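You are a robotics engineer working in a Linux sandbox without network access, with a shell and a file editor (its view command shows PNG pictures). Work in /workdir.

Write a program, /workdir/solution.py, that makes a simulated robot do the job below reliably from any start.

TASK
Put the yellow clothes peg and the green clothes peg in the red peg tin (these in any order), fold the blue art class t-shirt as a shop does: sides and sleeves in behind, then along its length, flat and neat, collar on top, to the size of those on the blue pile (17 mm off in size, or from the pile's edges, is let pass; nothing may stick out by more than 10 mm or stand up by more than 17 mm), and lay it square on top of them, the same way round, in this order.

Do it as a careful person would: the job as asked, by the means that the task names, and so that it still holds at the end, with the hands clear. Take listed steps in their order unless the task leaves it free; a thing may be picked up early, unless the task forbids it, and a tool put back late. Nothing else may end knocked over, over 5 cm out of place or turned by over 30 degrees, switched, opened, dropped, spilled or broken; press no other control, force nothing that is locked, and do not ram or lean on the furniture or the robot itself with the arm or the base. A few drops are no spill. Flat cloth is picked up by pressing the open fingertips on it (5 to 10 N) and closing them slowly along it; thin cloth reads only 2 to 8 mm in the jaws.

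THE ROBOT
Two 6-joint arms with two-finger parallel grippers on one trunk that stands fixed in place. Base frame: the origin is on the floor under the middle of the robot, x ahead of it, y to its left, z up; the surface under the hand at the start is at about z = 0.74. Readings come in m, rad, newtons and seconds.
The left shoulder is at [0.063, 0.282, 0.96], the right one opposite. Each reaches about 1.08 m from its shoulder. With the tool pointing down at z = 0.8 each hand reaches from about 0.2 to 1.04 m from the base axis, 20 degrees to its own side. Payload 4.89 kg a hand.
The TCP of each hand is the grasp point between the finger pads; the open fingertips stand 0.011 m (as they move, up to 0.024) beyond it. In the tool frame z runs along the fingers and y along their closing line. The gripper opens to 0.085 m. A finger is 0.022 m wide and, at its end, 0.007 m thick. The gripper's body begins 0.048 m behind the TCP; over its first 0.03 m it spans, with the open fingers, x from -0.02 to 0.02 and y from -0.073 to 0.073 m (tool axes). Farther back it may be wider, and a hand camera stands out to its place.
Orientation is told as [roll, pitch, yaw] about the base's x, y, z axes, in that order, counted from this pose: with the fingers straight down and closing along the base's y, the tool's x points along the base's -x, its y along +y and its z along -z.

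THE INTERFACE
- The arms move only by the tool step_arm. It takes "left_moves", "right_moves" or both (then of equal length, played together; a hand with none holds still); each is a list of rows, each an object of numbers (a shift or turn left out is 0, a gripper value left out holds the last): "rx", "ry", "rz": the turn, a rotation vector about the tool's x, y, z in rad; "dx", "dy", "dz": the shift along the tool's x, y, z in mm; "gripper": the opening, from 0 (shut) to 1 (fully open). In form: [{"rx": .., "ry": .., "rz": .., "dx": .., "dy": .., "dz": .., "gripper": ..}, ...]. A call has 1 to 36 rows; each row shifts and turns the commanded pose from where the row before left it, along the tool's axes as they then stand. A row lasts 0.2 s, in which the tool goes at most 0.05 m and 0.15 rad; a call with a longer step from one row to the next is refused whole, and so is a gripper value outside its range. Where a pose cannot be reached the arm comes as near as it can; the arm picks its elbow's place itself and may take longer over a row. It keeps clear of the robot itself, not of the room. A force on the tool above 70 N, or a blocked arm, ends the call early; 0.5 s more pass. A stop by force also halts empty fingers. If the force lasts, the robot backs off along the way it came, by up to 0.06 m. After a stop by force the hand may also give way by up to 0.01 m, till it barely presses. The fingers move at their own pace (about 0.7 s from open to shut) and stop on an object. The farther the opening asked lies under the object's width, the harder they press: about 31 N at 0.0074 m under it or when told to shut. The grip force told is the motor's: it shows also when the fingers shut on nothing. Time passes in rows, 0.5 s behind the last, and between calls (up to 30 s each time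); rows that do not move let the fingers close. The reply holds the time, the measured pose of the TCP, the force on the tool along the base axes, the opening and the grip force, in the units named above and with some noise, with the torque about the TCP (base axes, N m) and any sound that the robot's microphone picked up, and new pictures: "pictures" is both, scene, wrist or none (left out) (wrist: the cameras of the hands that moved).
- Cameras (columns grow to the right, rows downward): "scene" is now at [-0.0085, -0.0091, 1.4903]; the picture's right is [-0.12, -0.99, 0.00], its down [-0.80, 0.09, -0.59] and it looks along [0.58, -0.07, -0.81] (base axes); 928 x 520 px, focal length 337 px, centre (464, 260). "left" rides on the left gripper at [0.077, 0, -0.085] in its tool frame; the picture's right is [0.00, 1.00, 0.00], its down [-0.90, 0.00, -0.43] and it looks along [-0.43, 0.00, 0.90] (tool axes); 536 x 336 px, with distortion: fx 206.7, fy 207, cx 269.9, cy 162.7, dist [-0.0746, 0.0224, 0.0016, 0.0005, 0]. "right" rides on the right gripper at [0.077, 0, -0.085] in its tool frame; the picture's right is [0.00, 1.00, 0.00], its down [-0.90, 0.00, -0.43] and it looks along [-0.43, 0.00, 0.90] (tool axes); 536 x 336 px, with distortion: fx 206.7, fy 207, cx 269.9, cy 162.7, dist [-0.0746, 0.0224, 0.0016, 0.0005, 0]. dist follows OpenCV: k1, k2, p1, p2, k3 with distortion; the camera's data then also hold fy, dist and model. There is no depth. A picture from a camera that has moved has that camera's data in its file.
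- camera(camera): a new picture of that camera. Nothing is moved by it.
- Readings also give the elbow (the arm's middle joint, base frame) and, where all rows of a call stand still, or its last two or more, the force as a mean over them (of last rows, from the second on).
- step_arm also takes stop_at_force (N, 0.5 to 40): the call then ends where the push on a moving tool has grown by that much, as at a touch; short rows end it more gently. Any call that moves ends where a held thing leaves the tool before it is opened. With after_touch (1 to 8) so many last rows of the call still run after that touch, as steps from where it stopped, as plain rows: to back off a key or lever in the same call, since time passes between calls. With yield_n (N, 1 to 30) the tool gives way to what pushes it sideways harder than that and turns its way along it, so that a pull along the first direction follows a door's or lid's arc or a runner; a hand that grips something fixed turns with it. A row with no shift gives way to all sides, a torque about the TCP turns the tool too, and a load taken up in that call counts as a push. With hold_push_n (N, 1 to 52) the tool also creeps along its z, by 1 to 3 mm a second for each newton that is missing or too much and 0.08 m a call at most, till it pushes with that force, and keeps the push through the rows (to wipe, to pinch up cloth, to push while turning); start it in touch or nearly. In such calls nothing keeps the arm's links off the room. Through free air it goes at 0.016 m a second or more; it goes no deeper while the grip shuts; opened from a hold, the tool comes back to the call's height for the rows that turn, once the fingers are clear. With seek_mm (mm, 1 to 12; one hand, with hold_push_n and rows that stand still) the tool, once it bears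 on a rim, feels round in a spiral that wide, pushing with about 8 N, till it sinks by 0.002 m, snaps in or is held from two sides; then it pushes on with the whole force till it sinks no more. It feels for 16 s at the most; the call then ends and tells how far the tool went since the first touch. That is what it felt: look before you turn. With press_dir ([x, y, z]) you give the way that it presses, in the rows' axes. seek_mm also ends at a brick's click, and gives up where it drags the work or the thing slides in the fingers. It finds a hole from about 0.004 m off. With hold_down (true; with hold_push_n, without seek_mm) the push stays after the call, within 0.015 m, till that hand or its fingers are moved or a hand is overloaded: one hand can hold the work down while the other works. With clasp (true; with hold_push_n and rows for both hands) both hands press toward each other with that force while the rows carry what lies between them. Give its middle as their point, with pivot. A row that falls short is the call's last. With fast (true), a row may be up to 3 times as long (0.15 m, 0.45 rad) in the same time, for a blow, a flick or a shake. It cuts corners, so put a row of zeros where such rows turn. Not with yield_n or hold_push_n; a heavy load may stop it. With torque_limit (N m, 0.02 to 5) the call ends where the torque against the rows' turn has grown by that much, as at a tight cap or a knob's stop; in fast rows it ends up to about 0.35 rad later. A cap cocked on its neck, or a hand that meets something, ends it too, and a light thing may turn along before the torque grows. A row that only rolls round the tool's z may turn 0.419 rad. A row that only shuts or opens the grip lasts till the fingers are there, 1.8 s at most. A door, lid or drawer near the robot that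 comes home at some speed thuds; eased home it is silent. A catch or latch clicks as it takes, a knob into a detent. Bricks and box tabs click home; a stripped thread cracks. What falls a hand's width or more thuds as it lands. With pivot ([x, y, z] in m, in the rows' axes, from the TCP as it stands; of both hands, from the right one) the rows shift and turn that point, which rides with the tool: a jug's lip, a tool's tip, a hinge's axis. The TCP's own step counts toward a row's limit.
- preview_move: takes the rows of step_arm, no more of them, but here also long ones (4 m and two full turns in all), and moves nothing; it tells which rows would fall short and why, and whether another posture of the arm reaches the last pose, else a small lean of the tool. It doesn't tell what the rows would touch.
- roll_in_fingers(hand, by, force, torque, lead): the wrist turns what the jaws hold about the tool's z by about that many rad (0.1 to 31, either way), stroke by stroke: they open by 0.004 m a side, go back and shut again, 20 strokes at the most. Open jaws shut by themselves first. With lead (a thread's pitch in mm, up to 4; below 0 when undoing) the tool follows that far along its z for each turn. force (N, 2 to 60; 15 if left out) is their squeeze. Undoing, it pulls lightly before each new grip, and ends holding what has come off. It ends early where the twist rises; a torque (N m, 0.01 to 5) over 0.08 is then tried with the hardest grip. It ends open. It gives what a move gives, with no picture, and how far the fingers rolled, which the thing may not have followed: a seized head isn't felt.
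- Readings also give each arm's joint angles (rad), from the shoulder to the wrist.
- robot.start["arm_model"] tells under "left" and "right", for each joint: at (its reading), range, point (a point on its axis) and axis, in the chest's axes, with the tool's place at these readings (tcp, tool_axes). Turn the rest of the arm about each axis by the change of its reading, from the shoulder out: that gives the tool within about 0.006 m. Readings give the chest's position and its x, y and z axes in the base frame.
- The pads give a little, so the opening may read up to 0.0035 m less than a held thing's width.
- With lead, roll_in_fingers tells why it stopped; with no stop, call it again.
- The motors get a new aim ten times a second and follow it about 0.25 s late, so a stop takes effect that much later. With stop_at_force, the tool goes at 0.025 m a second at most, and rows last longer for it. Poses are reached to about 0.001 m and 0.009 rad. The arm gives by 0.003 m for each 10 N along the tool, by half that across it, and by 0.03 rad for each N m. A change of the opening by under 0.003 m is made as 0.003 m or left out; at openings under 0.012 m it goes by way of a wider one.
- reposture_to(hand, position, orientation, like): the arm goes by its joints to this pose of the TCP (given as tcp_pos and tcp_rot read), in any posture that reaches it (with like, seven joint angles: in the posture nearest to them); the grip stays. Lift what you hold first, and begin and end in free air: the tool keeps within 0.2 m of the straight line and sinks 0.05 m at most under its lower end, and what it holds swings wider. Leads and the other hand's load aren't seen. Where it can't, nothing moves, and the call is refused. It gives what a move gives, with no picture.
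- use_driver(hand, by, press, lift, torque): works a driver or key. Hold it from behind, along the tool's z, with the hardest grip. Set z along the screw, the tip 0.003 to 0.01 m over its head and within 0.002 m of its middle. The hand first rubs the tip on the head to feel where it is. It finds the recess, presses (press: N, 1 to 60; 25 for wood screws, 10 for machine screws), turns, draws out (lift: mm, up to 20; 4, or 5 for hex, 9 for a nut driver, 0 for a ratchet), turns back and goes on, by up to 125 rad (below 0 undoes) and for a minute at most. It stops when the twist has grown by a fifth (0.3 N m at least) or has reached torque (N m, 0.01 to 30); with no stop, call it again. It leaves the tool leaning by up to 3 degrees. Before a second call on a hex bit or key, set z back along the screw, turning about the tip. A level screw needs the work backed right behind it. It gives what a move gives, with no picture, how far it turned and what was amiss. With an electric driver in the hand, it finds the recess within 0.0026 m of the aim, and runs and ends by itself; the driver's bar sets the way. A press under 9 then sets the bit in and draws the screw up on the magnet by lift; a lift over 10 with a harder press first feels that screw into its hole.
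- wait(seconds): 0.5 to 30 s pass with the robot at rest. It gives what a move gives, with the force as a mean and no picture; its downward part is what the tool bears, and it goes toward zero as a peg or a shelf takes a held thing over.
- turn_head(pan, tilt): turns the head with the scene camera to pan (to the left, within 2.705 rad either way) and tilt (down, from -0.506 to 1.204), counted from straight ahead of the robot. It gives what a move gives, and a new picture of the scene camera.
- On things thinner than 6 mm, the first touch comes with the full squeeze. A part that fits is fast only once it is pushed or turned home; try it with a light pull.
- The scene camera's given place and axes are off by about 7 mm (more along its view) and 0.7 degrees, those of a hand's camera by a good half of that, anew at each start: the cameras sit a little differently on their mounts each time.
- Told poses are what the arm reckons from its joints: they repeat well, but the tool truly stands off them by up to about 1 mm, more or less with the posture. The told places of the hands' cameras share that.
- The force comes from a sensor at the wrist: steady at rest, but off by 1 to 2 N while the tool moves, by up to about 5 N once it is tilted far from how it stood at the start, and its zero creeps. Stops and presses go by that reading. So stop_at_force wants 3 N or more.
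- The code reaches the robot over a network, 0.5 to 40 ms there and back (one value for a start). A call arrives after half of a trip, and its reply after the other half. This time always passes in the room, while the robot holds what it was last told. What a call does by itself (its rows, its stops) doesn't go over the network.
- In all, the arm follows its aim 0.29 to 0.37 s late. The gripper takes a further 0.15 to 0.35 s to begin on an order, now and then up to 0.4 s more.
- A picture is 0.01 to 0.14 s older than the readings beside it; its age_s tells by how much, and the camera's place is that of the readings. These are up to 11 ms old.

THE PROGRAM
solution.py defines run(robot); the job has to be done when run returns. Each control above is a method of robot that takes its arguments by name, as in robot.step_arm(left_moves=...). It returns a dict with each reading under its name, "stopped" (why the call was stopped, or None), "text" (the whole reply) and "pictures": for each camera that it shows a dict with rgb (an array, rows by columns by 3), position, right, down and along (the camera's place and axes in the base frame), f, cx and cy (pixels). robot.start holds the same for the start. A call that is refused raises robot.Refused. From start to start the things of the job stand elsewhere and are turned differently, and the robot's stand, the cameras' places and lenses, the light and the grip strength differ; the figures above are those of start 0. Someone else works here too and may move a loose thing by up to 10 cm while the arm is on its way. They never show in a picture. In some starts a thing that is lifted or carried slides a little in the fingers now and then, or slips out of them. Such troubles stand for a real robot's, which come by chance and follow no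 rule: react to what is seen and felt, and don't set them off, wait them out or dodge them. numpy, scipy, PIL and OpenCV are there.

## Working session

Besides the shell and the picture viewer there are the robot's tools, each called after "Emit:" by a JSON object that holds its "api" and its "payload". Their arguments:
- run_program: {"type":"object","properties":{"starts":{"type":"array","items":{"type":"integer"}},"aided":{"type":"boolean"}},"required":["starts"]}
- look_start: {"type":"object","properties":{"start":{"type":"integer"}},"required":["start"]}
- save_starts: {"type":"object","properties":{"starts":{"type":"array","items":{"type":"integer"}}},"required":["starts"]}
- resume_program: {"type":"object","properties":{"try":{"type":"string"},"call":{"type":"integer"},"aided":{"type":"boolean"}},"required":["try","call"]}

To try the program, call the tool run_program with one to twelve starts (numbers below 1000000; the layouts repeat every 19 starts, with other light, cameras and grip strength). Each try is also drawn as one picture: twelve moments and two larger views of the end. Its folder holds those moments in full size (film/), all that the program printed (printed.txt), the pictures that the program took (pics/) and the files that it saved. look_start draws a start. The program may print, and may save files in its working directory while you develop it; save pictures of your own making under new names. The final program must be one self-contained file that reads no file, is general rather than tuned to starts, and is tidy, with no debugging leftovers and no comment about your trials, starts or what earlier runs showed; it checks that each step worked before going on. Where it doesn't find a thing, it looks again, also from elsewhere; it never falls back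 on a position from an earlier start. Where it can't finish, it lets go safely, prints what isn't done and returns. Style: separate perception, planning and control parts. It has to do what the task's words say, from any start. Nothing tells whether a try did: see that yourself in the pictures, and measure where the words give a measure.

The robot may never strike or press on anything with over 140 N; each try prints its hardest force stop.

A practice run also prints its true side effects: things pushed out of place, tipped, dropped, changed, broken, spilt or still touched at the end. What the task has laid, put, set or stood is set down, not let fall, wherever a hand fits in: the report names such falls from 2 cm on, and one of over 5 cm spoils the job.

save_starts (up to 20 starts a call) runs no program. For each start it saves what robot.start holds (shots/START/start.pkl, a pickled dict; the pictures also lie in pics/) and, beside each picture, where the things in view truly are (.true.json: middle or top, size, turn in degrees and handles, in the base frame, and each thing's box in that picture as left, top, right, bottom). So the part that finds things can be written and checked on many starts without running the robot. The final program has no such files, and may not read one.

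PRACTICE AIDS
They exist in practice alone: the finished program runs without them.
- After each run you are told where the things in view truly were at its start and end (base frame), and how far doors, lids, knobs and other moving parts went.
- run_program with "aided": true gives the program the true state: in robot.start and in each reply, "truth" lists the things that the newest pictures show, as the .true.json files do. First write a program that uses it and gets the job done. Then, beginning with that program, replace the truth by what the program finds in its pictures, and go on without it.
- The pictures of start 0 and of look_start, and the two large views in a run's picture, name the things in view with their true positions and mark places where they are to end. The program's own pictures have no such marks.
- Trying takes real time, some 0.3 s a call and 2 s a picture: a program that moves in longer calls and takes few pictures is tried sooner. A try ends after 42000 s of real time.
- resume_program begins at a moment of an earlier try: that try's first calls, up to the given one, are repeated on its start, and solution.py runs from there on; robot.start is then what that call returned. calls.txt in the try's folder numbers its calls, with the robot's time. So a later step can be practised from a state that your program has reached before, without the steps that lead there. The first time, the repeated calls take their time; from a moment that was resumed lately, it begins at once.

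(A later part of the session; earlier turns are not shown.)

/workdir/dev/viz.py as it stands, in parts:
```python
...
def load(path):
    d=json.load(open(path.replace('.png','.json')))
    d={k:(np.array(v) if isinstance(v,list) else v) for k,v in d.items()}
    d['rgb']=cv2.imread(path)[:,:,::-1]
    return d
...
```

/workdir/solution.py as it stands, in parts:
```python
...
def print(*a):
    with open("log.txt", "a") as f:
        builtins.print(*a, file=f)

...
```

```bash
cd /workdir && cat dev/harness.py && echo ------- && cat dev/h2.py && echo ------- && cat dev/e10.py && echo ------- && cat dev/fake.py && echo ------ && cat dev/layouts.py dev/rep.py dev/one.py dev/viz.py dev/mont.py
```

```text
class Exp:
    def __init__(self, robot, variants):
        self.A = A = Arms(robot); self.robot = robot
        f = robot.start["pictures"]["scene"]["f"]
        self.P = variants.get(KEYS.get((round(f, 1), round(robot.start["left_tcp_pos"][0], 2))), {})
        print("variant", KEYS.get((round(f, 1), round(robot.start["left_tcp_pos"][0], 2))), self.P)
        c = A.cloth()
        oc = np.array(c["own_corners"]); self.hem = (oc[0] + oc[1]) / 2; self.hem[2] = TABLE
        self.h0 = np.arctan2(*(np.array(c["neck"]) - self.hem)[[1, 0]])
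        for t in robot.start["truth"]:
            if t["name"].startswith("folded") and t["centre"][2] > 0.76: self.pile = V(*t["centre"][:2], 0.782); self.hp = rad(t["yaw"] + 90)
            if t["name"] == "peg tin": self.edge = t["top"][0] - 0.39
        print("pile", self.pile.tolist(), self.hp)
    def thr(self, ps, tag, **kw):
        A = self.A
        A.through({s: [p[s] for p in ps] for s in SIDES}, **kw)
        A.log(tag)
        print("   err", {s: np.round((A.pose(s)[0] - ps[-1][s][0]) * 1000, 1).tolist() for s in SIDES}, short(A.cloth()))
        if A.r["stopped"] or "short" in A.r["text"]: print("TROUBLE", tag, [l for l in A.r["text"].split("\n") if "row" in l])
        self.save(tag)
    def save(self, tag):
        import json
        for c, p in (self.A.r.get("pictures") or {}).items():
            cv2.imwrite(f"z_{tag}_{c}.png", np.ascontiguousarray(p["rgb"][:, :, ::-1]))
            json.dump({k: (v.tolist() if hasattr(v, "tolist") else v) for k, v in p.items() if k != "rgb"}, open(f"z_{tag}_{c}.json", "w"))
    def pinch(self, op, tag, force=7, n=3):
        A = self.A
        A.raw(left_moves=[{}] * 2, right_moves=[{}] * 2, hold_push_n=force); A.log("push")
        g = [dict(gripper=op / 0.085 * (1 - i / n)) for i in range(1, n + 1)]
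        A.raw(left_moves=g, right_moves=g, hold_push_n=force, pictures="wrist"); A.log(tag); self.save(tag)
    def rel(self, tag, o, h):
        c = self.A.cloth(); u, v = frame(h)
        f = lambda q: " ".join("(%d,%d,%d)" % (1000 * (p - o) @ u, 1000 * (p - o) @ v, 1000 * (p - o)[2]) for p in np.array(q))
        print("REL", tag, "corners", f(c["corners"]), "own", f(c["own_corners"]), "neck", f([c["neck"]]), "mid", f([c["centre"]]), "top %d" % (1000 * (c["top_z"] - o[2])))
-------

class Res(Exp):
    def __init__(self, robot, pile, hp):
        self.A = Arms(robot); self.robot = robot; self.pile = V(*pile); self.hp = hp; self.P = {}
    def views(self, tag, o=None, h=None):
        o = self.pile if o is None else o; h = self.hp if h is None else h
        A = self.A; u, v = frame(h)
        side = axes(0,0,h) ; side = rotm(u, -rad(50)) @ axes(0, 0, h - np.pi/2)
        A.through(dict(left=[(o+0.30*v+0.2*Z, axes(0,0,h-0.8), 0.085), (o+0.20*v+0.055*Z, side, 0.085)],
                       right=[(o-0.03*u-0.03*v+0.2*Z, axes(0,0,h), 0.085), (o+0.0*u+0.19*Z, axes(0,0,h), 0.085)]), pictures="both", step=0.05, turn=0.15)
        A.log(tag); self.save(tag); self.rel(tag, o, h)
    def dabs(self, s, pts, R, zlow, op=0.03, up=0.038):
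        A = self.A
        A.through({s: [(tcp_of(pts[0] + 0.08 * Z, R), R, op), (tcp_of(pts[0] + up * Z, R), R, op)]}, step=0.05, turn=0.15)
        path = []; last = pts[0]
        for p in pts:
            n = int(np.ceil(np.linalg.norm(p - last) / 0.049))
            path += [(tcp_of(last + (p - last) * i / n + up * Z, R), R, None) for i in range(1, n + 1)]
            path += [(tcp_of(p + z * Z, R), R, None) for z in (up - 0.01, zlow, zlow, up - 0.005, up)]
            last = p
        path += [(tcp_of(last + 0.08 * Z, R), R, None)]
        A.play({s: path}); A.log("dabs")

def foldM(X, centre, h1, P):
    global BB
    A=X.A; thr=X.thr; pile,hp=X.pile,X.hp; up,vp=frame(hp); u1,v1=frame(h1)
    c=A.cloth(); q=np.array(c["corners"]); a=(q-centre)@u1; b=(q-centre)@v1
    a0=np.sort(a)[:2].mean(); OP=P.get("op",0.040); BB=P.get("BB",0.035)
    ll,lr=P.get("lean",(28,28)); LEAN2.update(left=-rad(ll),right=rad(lr))
    mid=centre+(a0+P.get("at",0.197))*u1+b.mean()*v1
    thr([pose2(mid,h1,0,0.12,g=OP), pose2(mid,h1,0,0.03)], "over2", step=0.05, turn=0.15)
    thr([pose2(mid,h1,0,0.004)], "near2", step=0.009)
    X.pinch(OP,"pinch2", n=2)
    ps=[]; e=P.get("extra",8); BB+=P.get("spread",0)
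    for k,(s,z,r) in enumerate(LIFT2[0]+LIFT2[1]):
        w=min(1,k/2); LEAN2.update(left=-rad(ll+e*w),right=rad(lr+e*w))
        ps.append(pose2(mid,h1,s,z,min(r,40)))
    thr(ps, "lift2", step=0.035)
    s0=P.get("s0",0.0)
    m0,m1=mid+0.13*u1+0.28*Z, pile+(0.09+s0)*up+0.245*Z
    thr([pose2(m0+(m1-m0)*i/8,h1+(hp-h1)*i/8,0,0,40) for i in range(1,9)], "carried", step=0.04, pictures="wrist")
    X.rel("hang",m1,hp)
    thr([pose2(pile+s0*up,hp,*x) for x in ((0.085,0.22,40),(0.055,0.19,36),(0.005,0.14,28))], "put1", step=0.022, pictures="wrist")
    X.rel("put1",pile,hp)
    ps=[pose2(pile,hp,-0.055,0.075,20)]
    LEAN2.update(left=-rad(ll),right=rad(lr))
    thr(ps+[pose2(pile,hp,-0.092,0.025,15),pose2(pile,hp,-0.094,0.014,15)], "put2", step=0.022, pictures="wrist")
    X.rel("put2",pile,hp)
    thr([pose2(pile,hp,-0.103,0.016,15,0.028)]*3, "open")
    thr([pose2(pile,hp,-0.117,0.055,15), pose2(pile,hp,-0.12,0.12,5)], "away2", step=0.02)

def pat(X):
    A=X.A; pile,hp=X.pile,X.hp; u,v=frame(hp)
    A.go(left=(pile+0.33*v+0.2*Z,axes(0,0,hp-0.8),None), step=0.05, turn=0.15)
    R=axes(0,0,hp+np.pi/2)
    X.dabs("right",[pile+a*u+b*v for b,As in ((0.075,(0.06,-0.01,-0.078)),(-0.075,(-0.078,-0.01,0.06))) for a in As],R,0.006,up=0.048)
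-------
VAR = {21:dict(D=1), 40:dict(D=1,bb=0.052,at=0.395), 59:dict(D=1,bb=0.075,at=0.385), 78:dict(D=1,bb=0.06,at=0.405,op=0.05), 97:dict(D=1,bb=0.06,at=0.37), 116:dict(D=1,bb=0.06,peel=0.4),
       135:dict(W=0.172,extra=0), 154:dict(W=0.172,extra=8), 173:dict(W=0.172,BB=0.043,extra=8), 192:dict(W=0.172,op=0.055,extra=3,spread=0.003), 211:dict(W=0.178,BB=0.04,extra=4,spread=0.002), 230:dict(W=0.172,BB=0.03,extra=0,lean=(33,33))}
def strip(X, centre, h1, W):
    global B1, WID, LAY1
    thr=X.thr; hem,h0=X.hem,X.h0; u,v=frame(h0); u1,v1=frame(h1)
    k=W/0.186; B1=0.095*k; WID=W
    LAY1=[[(0.15+(1-k)*0.093,0.322-(1-k)*0.095,0),(0.05,0.245-(1-k)*0.13,0),(-0.02,0.182*k,0)]]+[[(d*k,max(z*k,0.009),r) for d,z,r in L] for L in LAY1[1:]]
    mid0 = hem+AM*u+B1*v; OP=0.034
    thr([pose1(mid0,h0,0,0.10,g=OP), pose1(mid0,h0,0,0.015)], "over", step=0.05, turn=0.15)
    thr([pose1(mid0,h0,0,0.002)], "near", step=0.007)
    X.pinch(OP,"pinch1",n=2)
    thr(lift1(hem,h0,centre,h1), "lift", step=0.04)
    thr(lay1(centre,h1,0), "lay0", step=0.025)
    thr(lay1(centre,h1,1)+lay1(centre,h1,2), "lay2", step=0.022)
    f2=centre-WID/2*v1+(WID-0.186)*v1
    thr([pose1(f2,h1,0.176,0.014,54,0.016)]*2+[pose1(f2,h1,0.205,0.018,54), pose1(f2,h1,0.23,0.09,30), pose1(f2,h1,0.20,0.22,0)], "away", step=0.035, pictures="both")
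    X.rel("strip",centre,h1)

def foldD(X, centre, h1, P):
    A=X.A; thr=X.thr; pile,hp=X.pile,X.hp; up,vp=frame(hp); u1,v1=frame(h1)
    c=A.cloth(); q=np.array(c["corners"]); a=(q-centre)@u1; b=(q-centre)@v1
    a0=np.sort(a)[:2].mean(); OP=P.get("op",0.040); bb=P.get("bb",0.062); at=P.get("at",0.395)
    mid=centre+(a0+at)*u1+b.mean()*v1
    D=lambda m,h,s,z,r=0,g=None: poseD(m,h,s,z,r,g,bb,(35,3))
    thr([D(mid,h1,0,0.13,g=OP), D(mid,h1,0,0.03)], "over2", step=0.05, turn=0.15)
    thr([D(mid,h1,0,0.004)], "near2", step=0.009)
    X.pinch(OP,"pinch2", n=2)
    pe=P.get("peel",1.0); H=at+0.035
    thr([D(mid,h1,s*pe,z,r) for s,z,r in ((-0.01,0.03,0),(-0.14,0.19,15),(-0.27,0.32,25),(-0.34,H,30))], "lift2", step=0.035, pictures="scene")
    e=at-0.395
    m0,m1=mid-0.34*pe*u1+H*Z, pile+0.085*up+(0.40+e)*Z
    thr([D(m0+(m1-m0)*i/10,h1+(hp-h1)*i/10,0,0,30+4*i) for i in range(1,11)], "carried", step=0.04, pictures="both")
    X.rel("hang",m1,hp)
    f=pile-0.112*up
    thr([D(f,hp,d,z+e,r) for d,z,r in ((0.197,0.385,70),(0.18,0.355,65),(0.06,0.24,40),(-0.02,0.175,20))], "put1", step=0.025, pictures="both")
    X.rel("put1",pile,hp)
    k=1+e/0.165
    thr([D(f,hp,d*k,z*k,r) for d,z,r in ((0.03,0.16,15),(0.08,0.12,12),(0.125,0.07,10),(0.155,0.03,5),(0.162,0.011,0))], "put2", step=0.022, pictures="wrist")
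    X.rel("put2",pile,hp)
    d=0.162*k
    thr([D(f,hp,d+OP/2*t,0.011,0,0.006+OP*t) for t in (0.25,0.5,0.75,1,1,1)]+[D(f,hp,d+OP/2,0.13)], "away2", step=0.03)

def run(robot):
    X = Exp(robot, VAR); X.__class__=Res; A=X.A; P=X.P
    centre,h1 = (V(0.555,0.06,TABLE), rad(84)) if P.get("D") else (V(0.62,0.07,TABLE), rad(55))
    strip(X,centre,h1,P.get("W",0.186))
    if P.get("D"): foldD(X,centre,h1,P)
    else: foldM(X,centre,h1,dict(P,s0=-0.02,at=0.202))
    X.views("end")
-------
import sys,pickle,json,os,builtins; sys.path.insert(0,'.')
import numpy as np
from scipy.spatial.transform import Rotation as Rot
import solution as S
S.print=lambda *a:None
class Fake:
    def __init__(s,n):
        s.start=pickle.load(open(f'shots/{n}/start.pkl','rb'))
        T={}
        for c in ('scene','left','right'):
            for t in json.load(open(f'shots/{n}/pics/000_{c}.true.json'))['things']: T[(t['name'],str(t.get('centre')))]=t
        s.start['truth']=list(T.values()); s.start.setdefault('stopped',None)
        s.P={k:(np.array(s.start[k+'_tcp_pos']),S.axes(*s.start[k+'_tcp_rot'])) for k in S.SIDES}; s.n=0; s.t=0; s.out=[]
    def step_arm(s,left_moves=None,right_moves=None,**k):
        M=dict(left=left_moves,right=right_moves); n=len(left_moves or right_moves); g=r=9; ro=0; lo=9
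        for i in range(n):
            for h in S.SIDES:
                if M[h]:
                    w=M[h][i]; p,R=s.P[h]
                    s.P[h]=(p+R@np.array([w.get(a,0) for a in('dx','dy','dz')])/1000,R@Rot.from_rotvec([w.get(a,0) for a in('rx','ry','rz')]).as_matrix())
            c=S.check(s.P); g=min(g,c['gap']); r=min(r,*c['reach']); ro=max(ro,*map(abs,c['roll'])); lo=min(lo,*c['low'])
        s.n+=1; s.t+=0.2*n+0.5
        if g<0.055 or r<0.01 or ro>165 or lo<0.01: s.out.append(f'call {s.n} rows {n} gap {g} reach {r} roll {ro} low {lo}')
        d=dict(s.start,pictures={},text='',clock=s.t)
        for h in S.SIDES:
            d[h+'_tcp_pos']=s.P[h][0].tolist(); d[h+'_tcp_rot']=Rot.from_matrix(s.P[h][1]@S.R_DOWN).as_euler('xyz').tolist()
        return d
orig=S.strip
def strip(X,centre,h1,W):
    orig(X,centre,h1,W); u,v=S.frame(h1)
    for t in X.robot.start['truth']:
        if 'own_corners' in t: t['corners']=[(centre+a*u+b*v).tolist() for a in(-0.205,0.21) for b in(-.09,.09)]
S.strip=strip
f=Fake(int(sys.argv[1])); S.run(f); print(sys.argv[1],'t=%.0f'%f.t,f.out)
------
import json
def layouts():
    out=[]
    for s in range(19):
        things={}
        for c in ['scene','left','right']:
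            for th in json.load(open(f'shots/{s}/pics/000_{c}.true.json'))['things']:
                things[(th['name'],tuple(th.get('centre',th.get('top'))))]=th
        d={}
        for th in things.values():
            if 'own_corners' in th:
                oc=np.array(th['own_corners']); d['hem']=(oc[0]+oc[1])/2; d['hem'][2]=0.74; d['h0']=np.arctan2(*(np.array(th['neck'])-d['hem'])[[1,0]])
            elif th['name'].startswith('folded') and th['centre'][2]>0.76:
                d['pile']=V(*th['centre'][:2],0.782); d['hp']=np.radians(th['yaw']+90)
            elif th['name']=='peg tin': d['tin']=V(*th['top'])
            elif 'peg' in th['name'] and 'clothes' in th['name']: d[th['name'].split()[0]]=(V(*th['centre']),np.radians(th['yaw']))
        out.append(d)
    return out
import sys,glob,re; sys.path.insert(0,'dev')
from viz import *
run=sys.argv[1]; mode=sys.argv[2] if len(sys.argv)>2 else 'top'
dirs=sorted(glob.glob(f'runs/{run}_start*'),key=lambda d:int(d.split('start')[1]))
ims=[]
for d in dirs:
    L=open(d+'/log.txt').read().split('\n')
    if mode=='text':
        for l in L:
            if l.startswith(('variant','TROUBLE')) or (l.startswith('REL') and l.split()[1] in sys.argv[3:]): print(l[:230])
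        print('  ',[l for l in L if l.startswith('[')][-1]); continue
    pl=[l for l in L if l.startswith('pile')][0]; m=re.findall(r'-?\d+\.\d+(?:e-?\d+)?',pl); o=(float(m[0]),float(m[1])); hp=float(m[3])
    try:
        im=top(load(d+'/z_end_right.png'),o,hp,-0.16,0.14,-0.14,0.14,0.803,0.0008,0)[:375,:350].copy()
    except Exception as e: print(d,e); continue
    f=lambda a,b:(int((0.14-b)/0.0008),int((0.14-a)/0.0008))
    cv2.rectangle(im,f(0.1145,0.0945),f(-0.1145,-0.0945),(0,255,255),1)
    cv2.putText(im,L[0][8:60],(3,14),0,0.45,(0,0,255),1)
    s=cv2.imread(d+'/z_end_left.png')[70:220,95:445][::-1,::-1]
    ims.append(np.vstack([im,cv2.resize(s,(350,150),interpolation=cv2.INTER_CUBIC)]))
if ims:
    n=5 if len(ims)<=10 else 6
    n=min(n,len(ims))
    while len(ims)%n: ims.append(np.zeros_like(ims[0]))
    cv2.imwrite('view/a.png',np.vstack([np.hstack(ims[i:i+n]) for i in range(0,len(ims),n)]))
import sys,re; sys.path.insert(0,'dev')
from viz import *
# one.py rundir pilex piley hp tags...
d=sys.argv[1]; o=(float(sys.argv[2]),float(sys.argv[3])); hp=float(sys.argv[4])
for l in open(d+'/log.txt'):
    if l.startswith(('REL','TROUBLE')): print(l.rstrip()[:230])
print([l for l in open(d+'/log.txt') if l.startswith('[')][-1])
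ims=[]
for t in sys.argv[5:]:
    im=top(load(d+f'/z_{t}_right.png'),o,hp,-0.15,0.15,-0.15,0.15,0.803,0.0006,0)[:500,:500].copy()
    f=lambda a,b:(int((0.15-b)/0.0006),int((0.15-a)/0.0006))
    cv2.rectangle(im,f(0.1145,0.0945),f(-0.1145,-0.0945),(0,255,255),1)
    cv2.putText(im,t,(3,14),0,0.55,(0,0,255),1)
    s=cv2.imread(d+f'/z_{t}_left.png')[70:230,90:450][::-1,::-1]
    ims.append(np.vstack([im,cv2.resize(s,(500,222),interpolation=cv2.INTER_CUBIC)]))
cv2.imwrite('view/a.png',np.hstack(ims))
import json, cv2, numpy as np
def load(path):
    d=json.load(open(path.replace('.png','.json')))
    d={k:(np.array(v) if isinstance(v,list) else v) for k,v in d.items()}
    d['rgb']=cv2.imread(path)[:,:,::-1]
    return d
def project(c,P):
    q=P-c['position']
    z=q@c['along']; x=q@c['right']/z; y=q@c['down']/z
    if 'dist' in c:
        k1,k2,p1,p2,k3=c['dist']; r2=x*x+y*y; k=1+k1*r2+k2*r2*r2+k3*r2**3
        x,y=x*k+2*p1*x*y+p2*(r2+2*x*x), y*k+p1*(r2+2*y*y)+2*p2*x*y
    u=c['f']*x+c['cx']; v=c.get('fy',c['f'])*y+c['cy']
    u=np.where(z>0.01,u,-9); return u,v
def top(c,origin,yaw,a0,a1,b0,b1,z,res=0.001,grid=0.05):
    """image up = +a, image left = +b"""
    a=np.arange(a1,a0,-res); b=np.arange(b1,b0,-res)
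    B,A=np.meshgrid(b,a)
    u=np.array([np.cos(yaw),np.sin(yaw)]); v=np.array([-u[1],u[0]])
    P=np.dstack([origin[0]+A*u[0]+B*v[0],origin[1]+A*u[1]+B*v[1],np.full_like(A,z)])
    U,Vv=project(c,P)
    im=cv2.remap(np.ascontiguousarray(c['rgb'][:,:,::-1]),U.astype(np.float32),Vv.astype(np.float32),cv2.INTER_CUBIC)
    if grid:
        ov=im.copy()
        for g in np.arange(np.ceil(a0/grid),a1/grid)*grid:
            y=int(round((a1-g)/res)); cv2.line(ov,(0,y),(im.shape[1],y),(0,255,255),1); cv2.putText(im,'%d'%round(g*1000),(2,y-2),0,0.4,(0,0,255),1); cv2.putText(ov,'%d'%round(g*1000),(2,y-2),0,0.4,(0,0,255),1)
        for g in np.arange(np.ceil(b0/grid),b1/grid)*grid:
            x=int(round((b1-g)/res)); cv2.line(ov,(x,0),(x,im.shape[0]),(0,255,255),1); cv2.putText(im,'%d'%round(g*1000),(x+2,12),0,0.4,(0,0,255),1); cv2.putText(ov,'%d'%round(g*1000),(x+2,12),0,0.4,(0,0,255),1)
        im=cv2.addWeighted(im,0.75,ov,0.25,0)
    return im
import sys, cv2, numpy as np
# usage: mont.py out cols scale file[:x0,y0,x1,y1] ...
out, cols, W = sys.argv[1], int(sys.argv[2]), int(sys.argv[3])
ims=[]
for a in sys.argv[4:]:
    f,_,c=a.partition(':')
    im=cv2.imread(f)
    if im is None: print('missing',f); continue
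    if c:
        x0,y0,x1,y1=map(int,c.split(',')); im=im[y0:y1,x0:x1]
    im=cv2.resize(im,(W,int(im.shape[0]*W/im.shape[1])),interpolation=cv2.INTER_CUBIC if W>im.shape[1] else cv2.INTER_AREA)
    cv2.putText(im,f.split('/')[-1][:-4],(4,16),0,0.55,(0,0,255),2)
    ims.append(im)
rows=[]
for i in range(0,len(ims),cols):
    r=ims[i:i+cols]; H=max(x.shape[0] for x in r)
    r=[np.pad(x,((0,H-x.shape[0]),(0,0),(0,0))) for x in r]
    r=np.hstack(r); rows.append(np.pad(r,((0,0),(0,cols*W-r.shape[1]),(0,0))))
cv2.imwrite(out,np.vstack(rows))
```

```bash
cd /workdir && ls runs shots && cat shots/0/pics/000_scene.true.json 2>/dev/null | head -150; ls shots/0 shots/0/pics; nproc; free -g
```

```text
runs:
002_start0
003_start5
004_start5
005_start13
005_start6
006_start0
008_start108
008_start127
008_start146
008_start165
008_start184
008_start203
008_start32
008_start51
008_start70
008_start89
009_start32
010_start32
011_start32
013_start116
013_start135
013_start154
013_start173
013_start192
013_start21
013_start211
013_start230
013_start40
013_start59
013_start78
013_start97
014_start9

shots:
0
1
10
108
11
116
12
127
13
135
14
146
15
154
16
165
17
173
18
184
192
2
203
21
211
222
230
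241
3
32
4
40
5
51
59
6
7
70
78
8
89
9
97
{"time_s": 0.0, "things": [{"name": "yellow clothes peg", "centre": [0.54, 0.363, 0.748], "size": [0.08, 0.021, 0.016], "yaw": -123.0, "tilt": 0, "foot_top_z": [0.74, 0.756], "box": [284, 266, 313, 284]}, {"name": "peg tin", "top": [0.71, -0.445, 0.744], "size": [0.114, 0.064], "yaw": -90.0}, {"name": "green clothes peg", "centre": [0.496, 0.155, 0.748], "size": [0.08, 0.021, 0.016], "yaw": 21.0, "tilt": 0, "foot_top_z": [0.74, 0.756], "box": [368, 266, 385, 294]}, {"name": "blue art class t-shirt", "centre": [0.606, -0.039, 0.742], "corners": [[0.358, 0.102, 0.742], [0.393, -0.229, 0.742], [0.747, -0.278, 0.743], [0.694, 0.224, 0.743]], "top_z": 0.748, "own_corners": [[0.358, 0.102, 0.742], [0.393, -0.229, 0.742], [0.747, -0.278, 0.743], [0.694, 0.224, 0.743]], "lies_open": 1.0, "neck": [0.808, -0.018, 0.742], "box": [354, 189, 531, 328]}, {"name": "red peg tin", "centre": [0.71, -0.445, 0.757], "size": [0.12, 0.07, 0.035], "yaw": -90.0, "tilt": 0, "foot_top_z": [0.74, 0.775], "box": [554, 189, 599, 215]}, {"name": "folded blue t-shirt", "centre": [0.494, -0.389, 0.771], "size": [0.189, 0.229, 0.021], "yaw": -82.0, "tilt": 0, "foot_top_z": [0.761, 0.782], "box": [539, 224, 631, 296]}, {"name": "folded blue t-shirt", "centre": [0.506, -0.379, 0.75], "size": [0.189, 0.229, 0.021], "yaw": -85.0, "tilt": 0, "foot_top_z": [0.738, 0.762], "box": [535, 233, 622, 298]}]}shots/0:
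pics
start.pkl

shots/0/pics:
000_left.json
000_left.png
000_left.true.json
000_right.json
000_right.png
000_right.true.json
000_scene.json
000_scene.png
000_scene.true.json
2
               total        used        free      shared  buff/cache   available
Mem:               3           0           3           0           0           3
Swap:              0           0           0
```

View /workdir/start0/pics/000_scene.png

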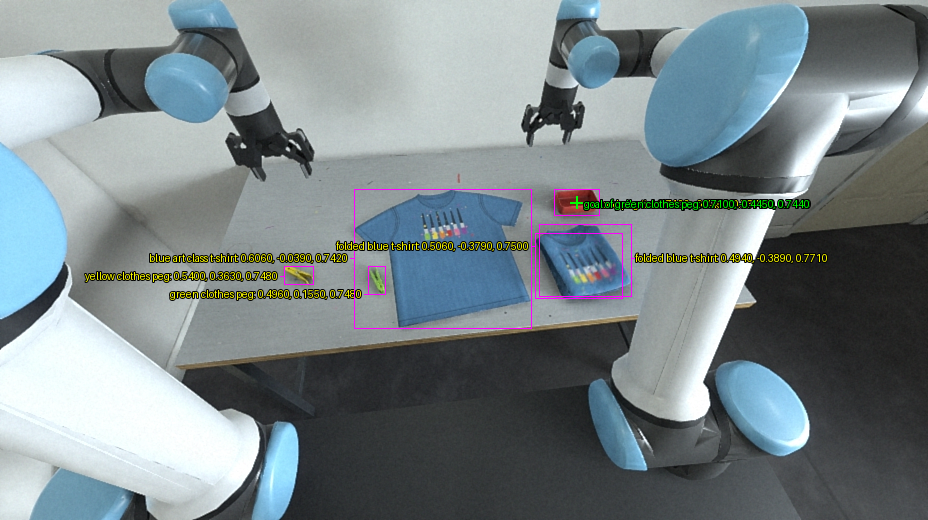

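```bash
cd /workdir && cat solution.py | tail -30; python -c "
import pickle
d=pickle.load(open('shots/0/start.pkl','rb'))
print(d['text']); print({k:v for k,v in d.items() if k not in('pictures','text')})
" ; cat runs/013_start135/log.txt | cut -c1-260 | head -80; cat runs/013_start135/calls.txt
```

```text
    D = seg_dist(L[0], Rr[0])
    ij = np.unravel_index(D.argmin(), D.shape)
    low = [min(min(c[0][2], c[1][2]) - c[2] for k, c in enumerate(X[0]) if k not in (7, 8)) - TABLE for X in (L, Rr)]
    return dict(gap=round(D.min(), 3), pair=tuple(int(i) for i in ij), reach=(round(L[1], 3), round(Rr[1], 3)), roll=(round(np.degrees(L[2])), round(np.degrees(Rr[2]))), sing=(round(L[3], 2), round(Rr[3], 2)), low=np.round(low, 3).tolist())

rad = np.radians
def hand(tip, line, lean, roll, flip=False, g=None):
    """line: heading of the ridge; lean>0: fingers point along +line; roll>0: fingers point to the right of line; tip = lowest corner's height"""
    u, v = frame(line)
    R = rotm(u, -roll) @ rotm(v, -lean) @ axes(0, 0, line + (np.pi if flip else 0))
    up = rotm(u, -roll) @ Z
    return tcp_of(tip + 0.011 * abs(np.sin(lean)) * up, R), R, g

def run(robot):
    import re, pickle
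    A=Arms(robot); rng=np.random.default_rng(0); out=[]
    A.go(left=(V(0.55,0.65,1.05),axes(),None), right=(V(0.65,-0.25,0.9),axes(),None), step=0.05)
    for i in range(150):
        fam=i%3
        if fam==0:
            h=rad(rng.uniform(-15,16)); tip=V(0.27,rng.uniform(-0.55,-0.2),0.795); f=lambda t: hand(t,h+np.pi/2,rad(28),ro); ro=rad(rng.uniform(10,60))
        elif fam==1:
            h=rad(rng.uniform(20,90)); tip=V(0.2,rng.uniform(-0.25,0.1),0.77); ro=rad(rng.uniform(30,60)); f=lambda t: hand(t,h,0,ro)
        else:
            h=rad(rng.uniform(-90,90)); tip=V(0.15,rng.uniform(-0.55,0.0),rng.uniform(0.76,1.0)); f=lambda t: hand(t,h,0,0)
        a=f(tip+V(0.4,0,0)); b=f(tip)
        path=[a]+[(a[0]+(b[0]-a[0])*k/35,a[1],None) for k in range(1,36)]
        r=robot.preview_move(right_moves=A.rows("right",path))
        out.append((fam,a,b,r["text"]))
    pickle.dump(out,open("probe.pkl","wb"))
clock: 0.0
left_tcp_pos: [0.6034, 0.2986, 1.0211]
left_tcp_rot: [0.0, -0.001, 0.002]
left_contact_force: [0.0, 0.0, 0.0]
left_ft_torque: [0.0, 0.0, 0.0]
left_grip_width: 0.0853
left_grasp_force: 0.1
left_joint angles: [-0.023, 0.155, 0.0, 1.717, 1.873, 1.571, -0.023]
left_elbow: [0.126, 0.4151, 1.3799]
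right_tcp_pos: [0.7226, -0.3134, 0.9754]
right_tcp_rot: [0.0, 0.0, 0.002]
right_contact_force: [0.0, 0.0, 0.0]
right_ft_torque: [0.0, 0.0, 0.0]
right_grip_width: 0.0853
right_grasp_force: 0.1
right_joint angles: [-0.042, 0.452, 0.0, 1.442, 1.895, 1.571, -0.042]
right_elbow: [0.2459, -0.4208, 1.3421]
chest position: [-0.0001, 0.0003, 0.9601]
chest axes: [[1.0, 0.0004, 0.0], [-0.0004, 1.0, 0.0], [0.0, 0.0, 1.0]]
head pan, tilt: [-0.117, 0.942]
{'stopped': None, 'clock': 0.0, 'left_tcp_pos': [0.6034, 0.2986, 1.0211], 'left_tcp_rot': [0.0, -0.001, 0.002], 'left_contact_force': [0.0, 0.0, 0.0], 'left_ft_torque': [0.0, 0.0, 0.0], 'left_grip_width': 0.0853, 'left_grasp_force': 0.1, 'left_joint angles': [-0.023, 0.155, 0.0, 1.717, 1.873, 1.571, -0.023], 'left_elbow': [0.126, 0.4151, 1.3799], 'right_tcp_pos': [0.7226, -0.3134, 0.9754], 'right_tcp_rot': [0.0, 0.0, 0.002], 'right_contact_force': [0.0, 0.0, 0.0], 'right_ft_torque': [0.0, 0.0, 0.0], 'right_grip_width': 0.0853, 'right_grasp_force': 0.1, 'right_joint angles': [-0.042, 0.452, 0.0, 1.442, 1.895, 1.571, -0.042], 'right_elbow': [0.2459, -0.4208, 1.3421], 'chest position': [-0.0001, 0.0003, 0.9601], 'chest axes': [[1.0, 0.0004, 0.0], [-0.0004, 1.0, 0.0], [0.0, 0.0, 1.0]], 'head pan, tilt': [-0.117, 0.942], 'arm_model': {'left': {'at': [-0.02286, 0.15621, 0.0, 1.71705, 1.87344, 1.57027, -0.02199], 'range': [[-2.96706, 2.96706], [-1.65806, 1.95477], [0.0, 0.0], [0.03491, 2.86234], [-1.15192, 4.76475], [-2.96706, 2.96706], [-3.05433, 3.05433]], 'point': [[0.06, 0.42, 0.0], [0.0632, 0.282, 0.0], [0.0632, 0.282, 0.0], [0.1263, 0.4145, 0.4198], [0.5004, 0.423, 0.303], [0.5033, 0.2961, 0.303], [0.6033, 0.2983, 0.2031]], 'axis': [[0.0, 0.0, -1.0], [-0.0228, 0.9997, 0.0], [0.0, 0.0, 0.0], [-0.0228, 0.9997, 0.0], [0.0228, -0.9997, 0.0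], [0.9997, 0.0228, 0.0002], [-0.0002, 0.0006, 1.0]], 'slides': [False, False, False, False, False, False, False], 'tcp': [0.6033, 0.2982, 0.061], 'tool_axes': [[-1.0, -0.0008, -0.0002], [-0.0008, 1.0, -0.0006], [0.0002, -0.0006, -1.0]]}, 'right': {'at': [-0.04206, 0.45274, 0.0, 1.44199, 1.89473, 1.5708, -0.04276], 'range': [[-2.96706, 2.96706], [-1.65806, 1.95477], [0.0, 0.0], [0.03491, 2.86234], [-1.15192, 4.76475], [-2.96706, 2.96706], [-3.05433, 3.05433]], 'point': [[0.06, -0.42, 0.0], [0.0658, -0.2821, 0.0], [0.0658, -0.2821, 0.0], [0.246, -0.4208, 0.3822], [0.6173, -0.4365, 0.2574], [0.6227, -0.3096, 0.2574], [0.7226, -0.3138, 0.1574]], 'axis': [[0.0, 0.0, 1.0], [0.0421, 0.9991, 0.0], [0.0, 0.0, 0.0], [0.0421, 0.9991, 0.0], [-0.0421, -0.9991, 0.0], [-0.9991, 0.0421, 0.0], [0.0, 0.0001, -1.0]], 'slides': [False, False, False, False, False, False, False], 'tcp': [0.7226, -0.3138, 0.0154], 'tool_axes': [[-1.0, -0.0007, 0.0], [-0.0007, 1.0, 0.0001], [0.0, 0.0001, -1.0]]}}}
variant 135 {'W': 0.172, 'extra': 0}
pile [0.611, -0.296, 0.782] 0.17453292519943295
[over] t=2.9 real=2 stop=None
     left [0.8715, 0.1547, 0.7811] [0.003, -0.436, 0.138] F [0.5, -0.8, 1.5] w 0.0339 0.1
     right [0.51, 0.1053, 0.7788] [0.0, 0.0, 0.14] F [0.4, -0.2, -1.0] w 0.0343 0.1
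   err {'left': [-0.5, -0.5, -0.3], 'right': [-0.7, 0.5, -0.2]} {'centre': [0.732, 0.047, 0.742], 'corners': [[0.48, 0.18, 0.742], [0.526, -0.15, 0.742], [0.88, -0.187, 0.743], [0.811, 0.313, 0.743]], 'top_z': 0.748, 'own_corners': [[0.48, 0.18, 0.742], [0.526
[near] t=4.0 real=13 stop=None
     left [0.8725, 0.156, 0.7686] [-0.005, -0.437, 0.143] F [0.6, -0.6, 1.8] w 0.0339 0.0
     right [0.5109, 0.1045, 0.7666] [0.001, 0.0, 0.14] F [0.0, -0.1, 0.3] w 0.0343 0.2
   err {'left': [0.5, 0.8, 0.2], 'right': [0.2, -0.3, 0.6]} {'centre': [0.732, 0.047, 0.742], 'corners': [[0.48, 0.18, 0.742], [0.526, -0.15, 0.742], [0.88, -0.187, 0.743], [0.811, 0.313, 0.743]], 'top_z': 0.748, 'own_corners': [[0.48, 0.18, 0.742], [0.526, -0
[push] t=5.1 real=32 stop=None
     left [0.8732, 0.1559, 0.7679] [-0.007, -0.437, 0.143] F [-0.5, -0.5, 5.0] w 0.0339 0.0
     right [0.5111, 0.1047, 0.7649] [0.001, -0.002, 0.14] F [-0.1, -1.6, 8.9] w 0.0347 0.7
[pinch1] t=11.6 real=208 stop=None
     left [0.874, 0.1553, 0.7687] [-0.009, -0.44, 0.141] F [0.2, -2.2, 7.7] w 0.0059 2.8
     right [0.5114, 0.105, 0.766] [0.0, -0.002, 0.14] F [2.0, -1.7, 6.4] w 0.0039 22.7
[lift] t=15.3 real=293 stop=None
     left [0.636, 0.2718, 1.1197] [0.007, -0.434, 0.954] F [0.3, -1.3, 0.0] w 0.0031 23.3
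     right [0.4254, -0.027, 1.116] [0.001, 0.0, 0.955] F [1.3, 0.0, -1.1] w 0.0039 22.7
   err {'left': [0.9, -1.1, -1.7], 'right': [-0.4, -1.0, -3.0]} {'centre': [0.544, 0.148, 0.984], 'corners': [[0.397, -0.033, 0.864], [0.418, -0.046, 1.047], [0.686, 0.302, 1.07], [0.672, 0.323, 0.964]], 'top_z': 1.108, 'own_corners': [[0.403, -0.035, 1.03], [
[lay0] t=18.4 real=356 stop=None
     left [0.8081, 0.1531, 0.9346] [0.0, -0.44, 0.965] F [0.3, -0.3, 1.3] w 0.0031 23.2
     right [0.5974, -0.1458, 0.9318] [0.002, 0.0, 0.96] F [1.4, -0.2, -0.4] w 0.0039 22.6
   err {'left': [1.0, 0.7, -0.1], 'right': [-0.5, 0.6, -0.5]} {'centre': [0.7, 0.04, 0.816], 'corners': [[0.521, -0.119, 0.742], [0.591, -0.164, 0.851], [0.857, 0.184, 0.885], [0.651, 0.212, 0.743]], 'top_z': 0.923, 'own_corners': [[0.576, -0.154, 0.846], [0.5
[lay2] t=22.0 real=446 stop=None
     left [0.6431, 0.2672, 0.7645] [-0.982, -0.255, 1.319] F [1.1, -2.8, 3.1] w 0.0027 22.5
     right [0.4354, -0.0335, 0.7632] [-0.941, 0.0, 0.963] F [0.0, -0.4, -1.8] w 0.0035 23.0
   err {'left': [0.1, -0.2, -0.0], 'right': [0.1, -0.9, 0.1]} {'centre': [0.632, 0.087, 0.747], 'corners': [[0.433, -0.051, 0.758], [0.575, -0.155, 0.743], [0.812, 0.203, 0.752], [0.667, 0.288, 0.746]], 'top_z': 0.763, 'own_corners': [[0.478, -0.085, 0.742], [
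[away] t=25.1 real=474 stop=None
     left [0.637, 0.2724, 0.9866] [-0.009, -0.434, 0.962] F [0.4, -0.6, 1.1] w 0.016 0.2
     right [0.4288, -0.0273, 0.9844] [-0.004, 0.004, 0.962] F [0.2, -1.5, -1.0] w 0.0156 0.1
   err {'left': [-1.4, 1.8, 0.2], 'right': [-0.3, 1.0, 0.4]} {'centre': [0.632, 0.088, 0.747], 'corners': [[0.433, -0.049, 0.763], [0.574, -0.154, 0.743], [0.811, 0.204, 0.752], [0.662, 0.291, 0.743]], 'top_z': 0.765, 'own_corners': [[0.477, -0.082, 0.742], [0
REL strip corners (-204,84,23) (-209,-90,3) (219,-79,12) (205,92,3) own (-206,29,2) (-209,-21,1) (127,70,1) (139,-53,5) neck (220,0,2) mid (21,0,7) top 25
[over2] t=28.5 real=477 stop=None
     left [0.5775, 0.0924, 0.7961] [-0.002, -0.489, -0.611] F [0.3, -0.3, 1.3] w 0.0402 0.1
     right [0.6535, 0.0401, 0.7962] [0.0, -0.489, 2.529] F [1.8, -1.2, 1.0] w 0.0406 0.1
   err {'left': [-0.1, -0.8, -0.3], 'right': [0.1, -0.0, -0.2]} {'centre': [0.632, 0.088, 0.747], 'corners': [[0.433, -0.049, 0.763], [0.574, -0.154, 0.743], [0.811, 0.204, 0.752], [0.662, 0.291, 0.743]], 'top_z': 0.765, 'own_corners': [[0.477, -0.082, 0.742],
[near2] t=29.8 real=491 stop=None
     left [0.5778, 0.0936, 0.7704] [-0.002, -0.487, -0.611] F [0.4, 0.0, 1.7] w 0.0402 0.0
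     right [0.6534, 0.04, 0.7702] [-0.001, -0.487, 2.527] F [1.8, -0.3, 1.4] w 0.0406 0.0
   err {'left': [0.2, 0.4, 0.0], 'right': [-0.0, -0.1, -0.2]} {'centre': [0.631, 0.088, 0.747], 'corners': [[0.433, -0.049, 0.763], [0.574, -0.154, 0.743], [0.811, 0.204, 0.752], [0.661, 0.291, 0.744]], 'top_z': 0.765, 'own_corners': [[0.477, -0.082, 0.742], [
[push] t=30.8 real=515 stop=None
     left [0.5787, 0.0937, 0.7693] [-0.002, -0.487, -0.611] F [-1.3, -0.7, 4.2] w 0.0402 0.3
     right [0.6528, 0.0408, 0.7687] [-0.001, -0.485, 2.527] F [1.0, -1.3, 3.7] w 0.041 0.1
[pinch2] t=37.7 real=731 stop=None
     left [0.5799, 0.093, 0.7705] [0.003, -0.491, -0.613] F [0.0, -0.1, 8.1] w 0.0066 14.4
     right [0.6527, 0.0414, 0.77] [-0.009, -0.489, 2.53] F [1.8, -1.1, 7.1] w 0.007 12.2
[lift2] t=40.6 real=816 stop=None
     left [0.6426, 0.1853, 1.0374] [0.751, -0.363, -0.937] F [0.5, -1.4, 2.5] w 0.0059 12.4
     right [0.7187, 0.1334, 1.0368] [-0.754, -0.372, 2.859] F [0.7, -2.2, -0.3] w 0.0059 9.6
   err {'left': [0.1, -0.5, -2.8], 'right': [0.4, 0.7, -3.4]} {'centre': [0.695, 0.18, 0.923], 'corners': [[0.609, 0.172, 0.846], [0.722, 0.103, 0.841], [0.804, 0.181, 0.829], [0.652, 0.273, 0.83]], 'top_z': 1.031, 'own_corners': [[0.65, 0.196, 0.821], [0.718,
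[carried] t=44.5 real=925 stop=None
     left [0.6563, -0.2419, 1.0453] [0.768, -0.365, -1.721] F [0.2, -1.3, 1.7] w 0.0051 22.9
     right [0.6728, -0.3326, 1.0465] [-0.762, -0.37, 2.084] F [1.0, -2.3, -1.9] w 0.0047 22.6
   err {'left': [1.1, -0.7, -1.9], 'right': [1.5, -0.2, -0.7]} {'centre': [0.687, -0.284, 0.931], 'corners': [[0.625, -0.218, 0.844], [0.65, -0.354, 0.851], [0.758, -0.365, 0.836], [0.716, -0.192, 0.835]], 'top_z': 1.04, 'own_corners': [[0.664, -0.236, 0.829],
REL hang corners (-42,74,-183) (-41,-63,-176) (62,-93,-191) (51,84,-192) own (-7,49,-198) (3,-34,-198) (-8,31,-154) (19,-28,-160) neck (32,-9,-207) mid (6,-1,-96) top 12
[put1] t=46.8 real=988 stop=None
     left [0.576, -0.2542, 0.9453] [0.541, -0.424, -1.646] F [0.7, -0.5, 1.6] w 0.0051 22.7
     right [0.5917, -0.3464, 0.9461] [-0.541, -0.426, 1.983] F [1.1, -1.8, -1.0] w 0.0047 22.8
   err {'left': [-0.0, 1.0, 0.0], 'right': [-0.4, -0.1, 0.8]} {'centre': [0.615, -0.296, 0.839], 'corners': [[0.556, -0.218, 0.832], [0.591, -0.391, 0.83], [0.721, -0.373, 0.786], [0.68, -0.189, 0.782]], 'top_z': 0.937, 'own_corners': [[0.645, -0.236, 0.787], 
REL put1 corners (-40,86,49) (-36,-90,47) (94,-94,4) (86,93,0) own (43,53,5) (45,-39,4) (4,25,11) (36,-18,3) neck (99,-5,1) mid (3,0,56) top 155
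[put2] t=49.1 real=1050 stop=None
     left [0.5034, -0.2685, 0.823] [0.293, -0.471, -1.529] F [0.6, -0.5, 4.1] w 0.0047 23.1
     right [0.5207, -0.3586, 0.8211] [-0.295, -0.466, 1.887] F [1.2, -1.4, 0.9] w 0.0043 22.4
   err {'left': [-0.3, -0.6, 1.5], 'right': [1.0, 0.5, -0.4]} {'centre': [0.584, -0.302, 0.795], 'corners': [[0.487, -0.237, 0.786], [0.52, -0.404, 0.8], [0.715, -0.378, 0.786], [0.678, -0.19, 0.785]], 'top_z': 0.82, 'own_corners': [[0.644, -0.236, 0.789], [0.
REL put2 corners (-111,79,4) (-108,-90,18) (88,-98,4) (84,92,3) own (42,53,7) (45,-42,6) (4,24,11) (35,-20,5) neck (95,-7,1) mid (-27,-1,13) top 37
[open] t=51.1 real=1091 stop=None
     left [0.4949, -0.2694, 0.823] [0.293, -0.471, -1.537] F [0.8, -0.6, 0.9] w 0.0281 0.0
     right [0.5111, -0.3608, 0.8235] [-0.297, -0.475, 1.878] F [2.0, -1.2, -0.9] w 0.0277 0.1
   err {'left': [0.1, 0.1, -0.5], 'right': [0.2, -0.2, 0.0]} {'centre': [0.583, -0.302, 0.795], 'corners': [[0.48, -0.24, 0.793], [0.513, -0.407, 0.794], [0.715, -0.378, 0.786], [0.678, -0.19, 0.785]], 'top_z': 0.824, 'own_corners': [[0.644, -0.236, 0.789], [0
[away2] t=53.2 real=1108 stop=None
     left [0.4824, -0.2719, 0.9285] [0.105, -0.487, -1.44] F [-0.1, -0.6, 0.1] w 0.0281 0.1
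     right [0.4983, -0.3626, 0.9275] [-0.099, -0.485, 1.798] F [1.6, -1.6, -1.3] w 0.0277 0.0
   err {'left': [-0.1, -0.2, 0.2], 'right': [-0.3, 0.2, -0.8]} {'centre': [0.583, -0.303, 0.796], 'corners': [[0.478, -0.24, 0.792], [0.513, -0.407, 0.793], [0.715, -0.378, 0.786], [0.678, -0.19, 0.785]], 'top_z': 0.826, 'own_corners': [[0.644, -0.236, 0.789],
[end] t=57.9 real=1112 stop=None
     left [0.576, -0.0991, 0.8364] [-0.002, -0.867, -1.402] F [-0.1, -0.3, 0.9] w 0.085 0.1
     right [0.611, -0.2961, 0.9719] [0.0, 0.005, 0.171] F [0.6, -0.1, -1.5] w 0.085 0.0
REL end corners (-121,78,10) (-115,-92,11) (88,-98,4) (84,92,3) own (42,53,7) (45,-42,6) (4,24,11) (34,-20,5) neck (95,-7,1) mid (-28,-2,14) top 43
1 2.9 s step_arm
2 4.0 s step_arm
3 5.1 s step_arm
4 11.6 s step_arm
5 15.3 s step_arm
6 18.4 s step_arm
7 22.0 s step_arm
8 25.1 s step_arm
9 28.5 s step_arm
10 29.8 s step_arm
11 30.8 s step_arm
12 37.7 s step_arm
13 40.6 s step_arm
14 44.5 s step_arm
15 46.8 s step_arm
16 49.1 s step_arm
17 51.1 s step_arm
18 53.2 s step_arm
19 57.9 s step_arm
```

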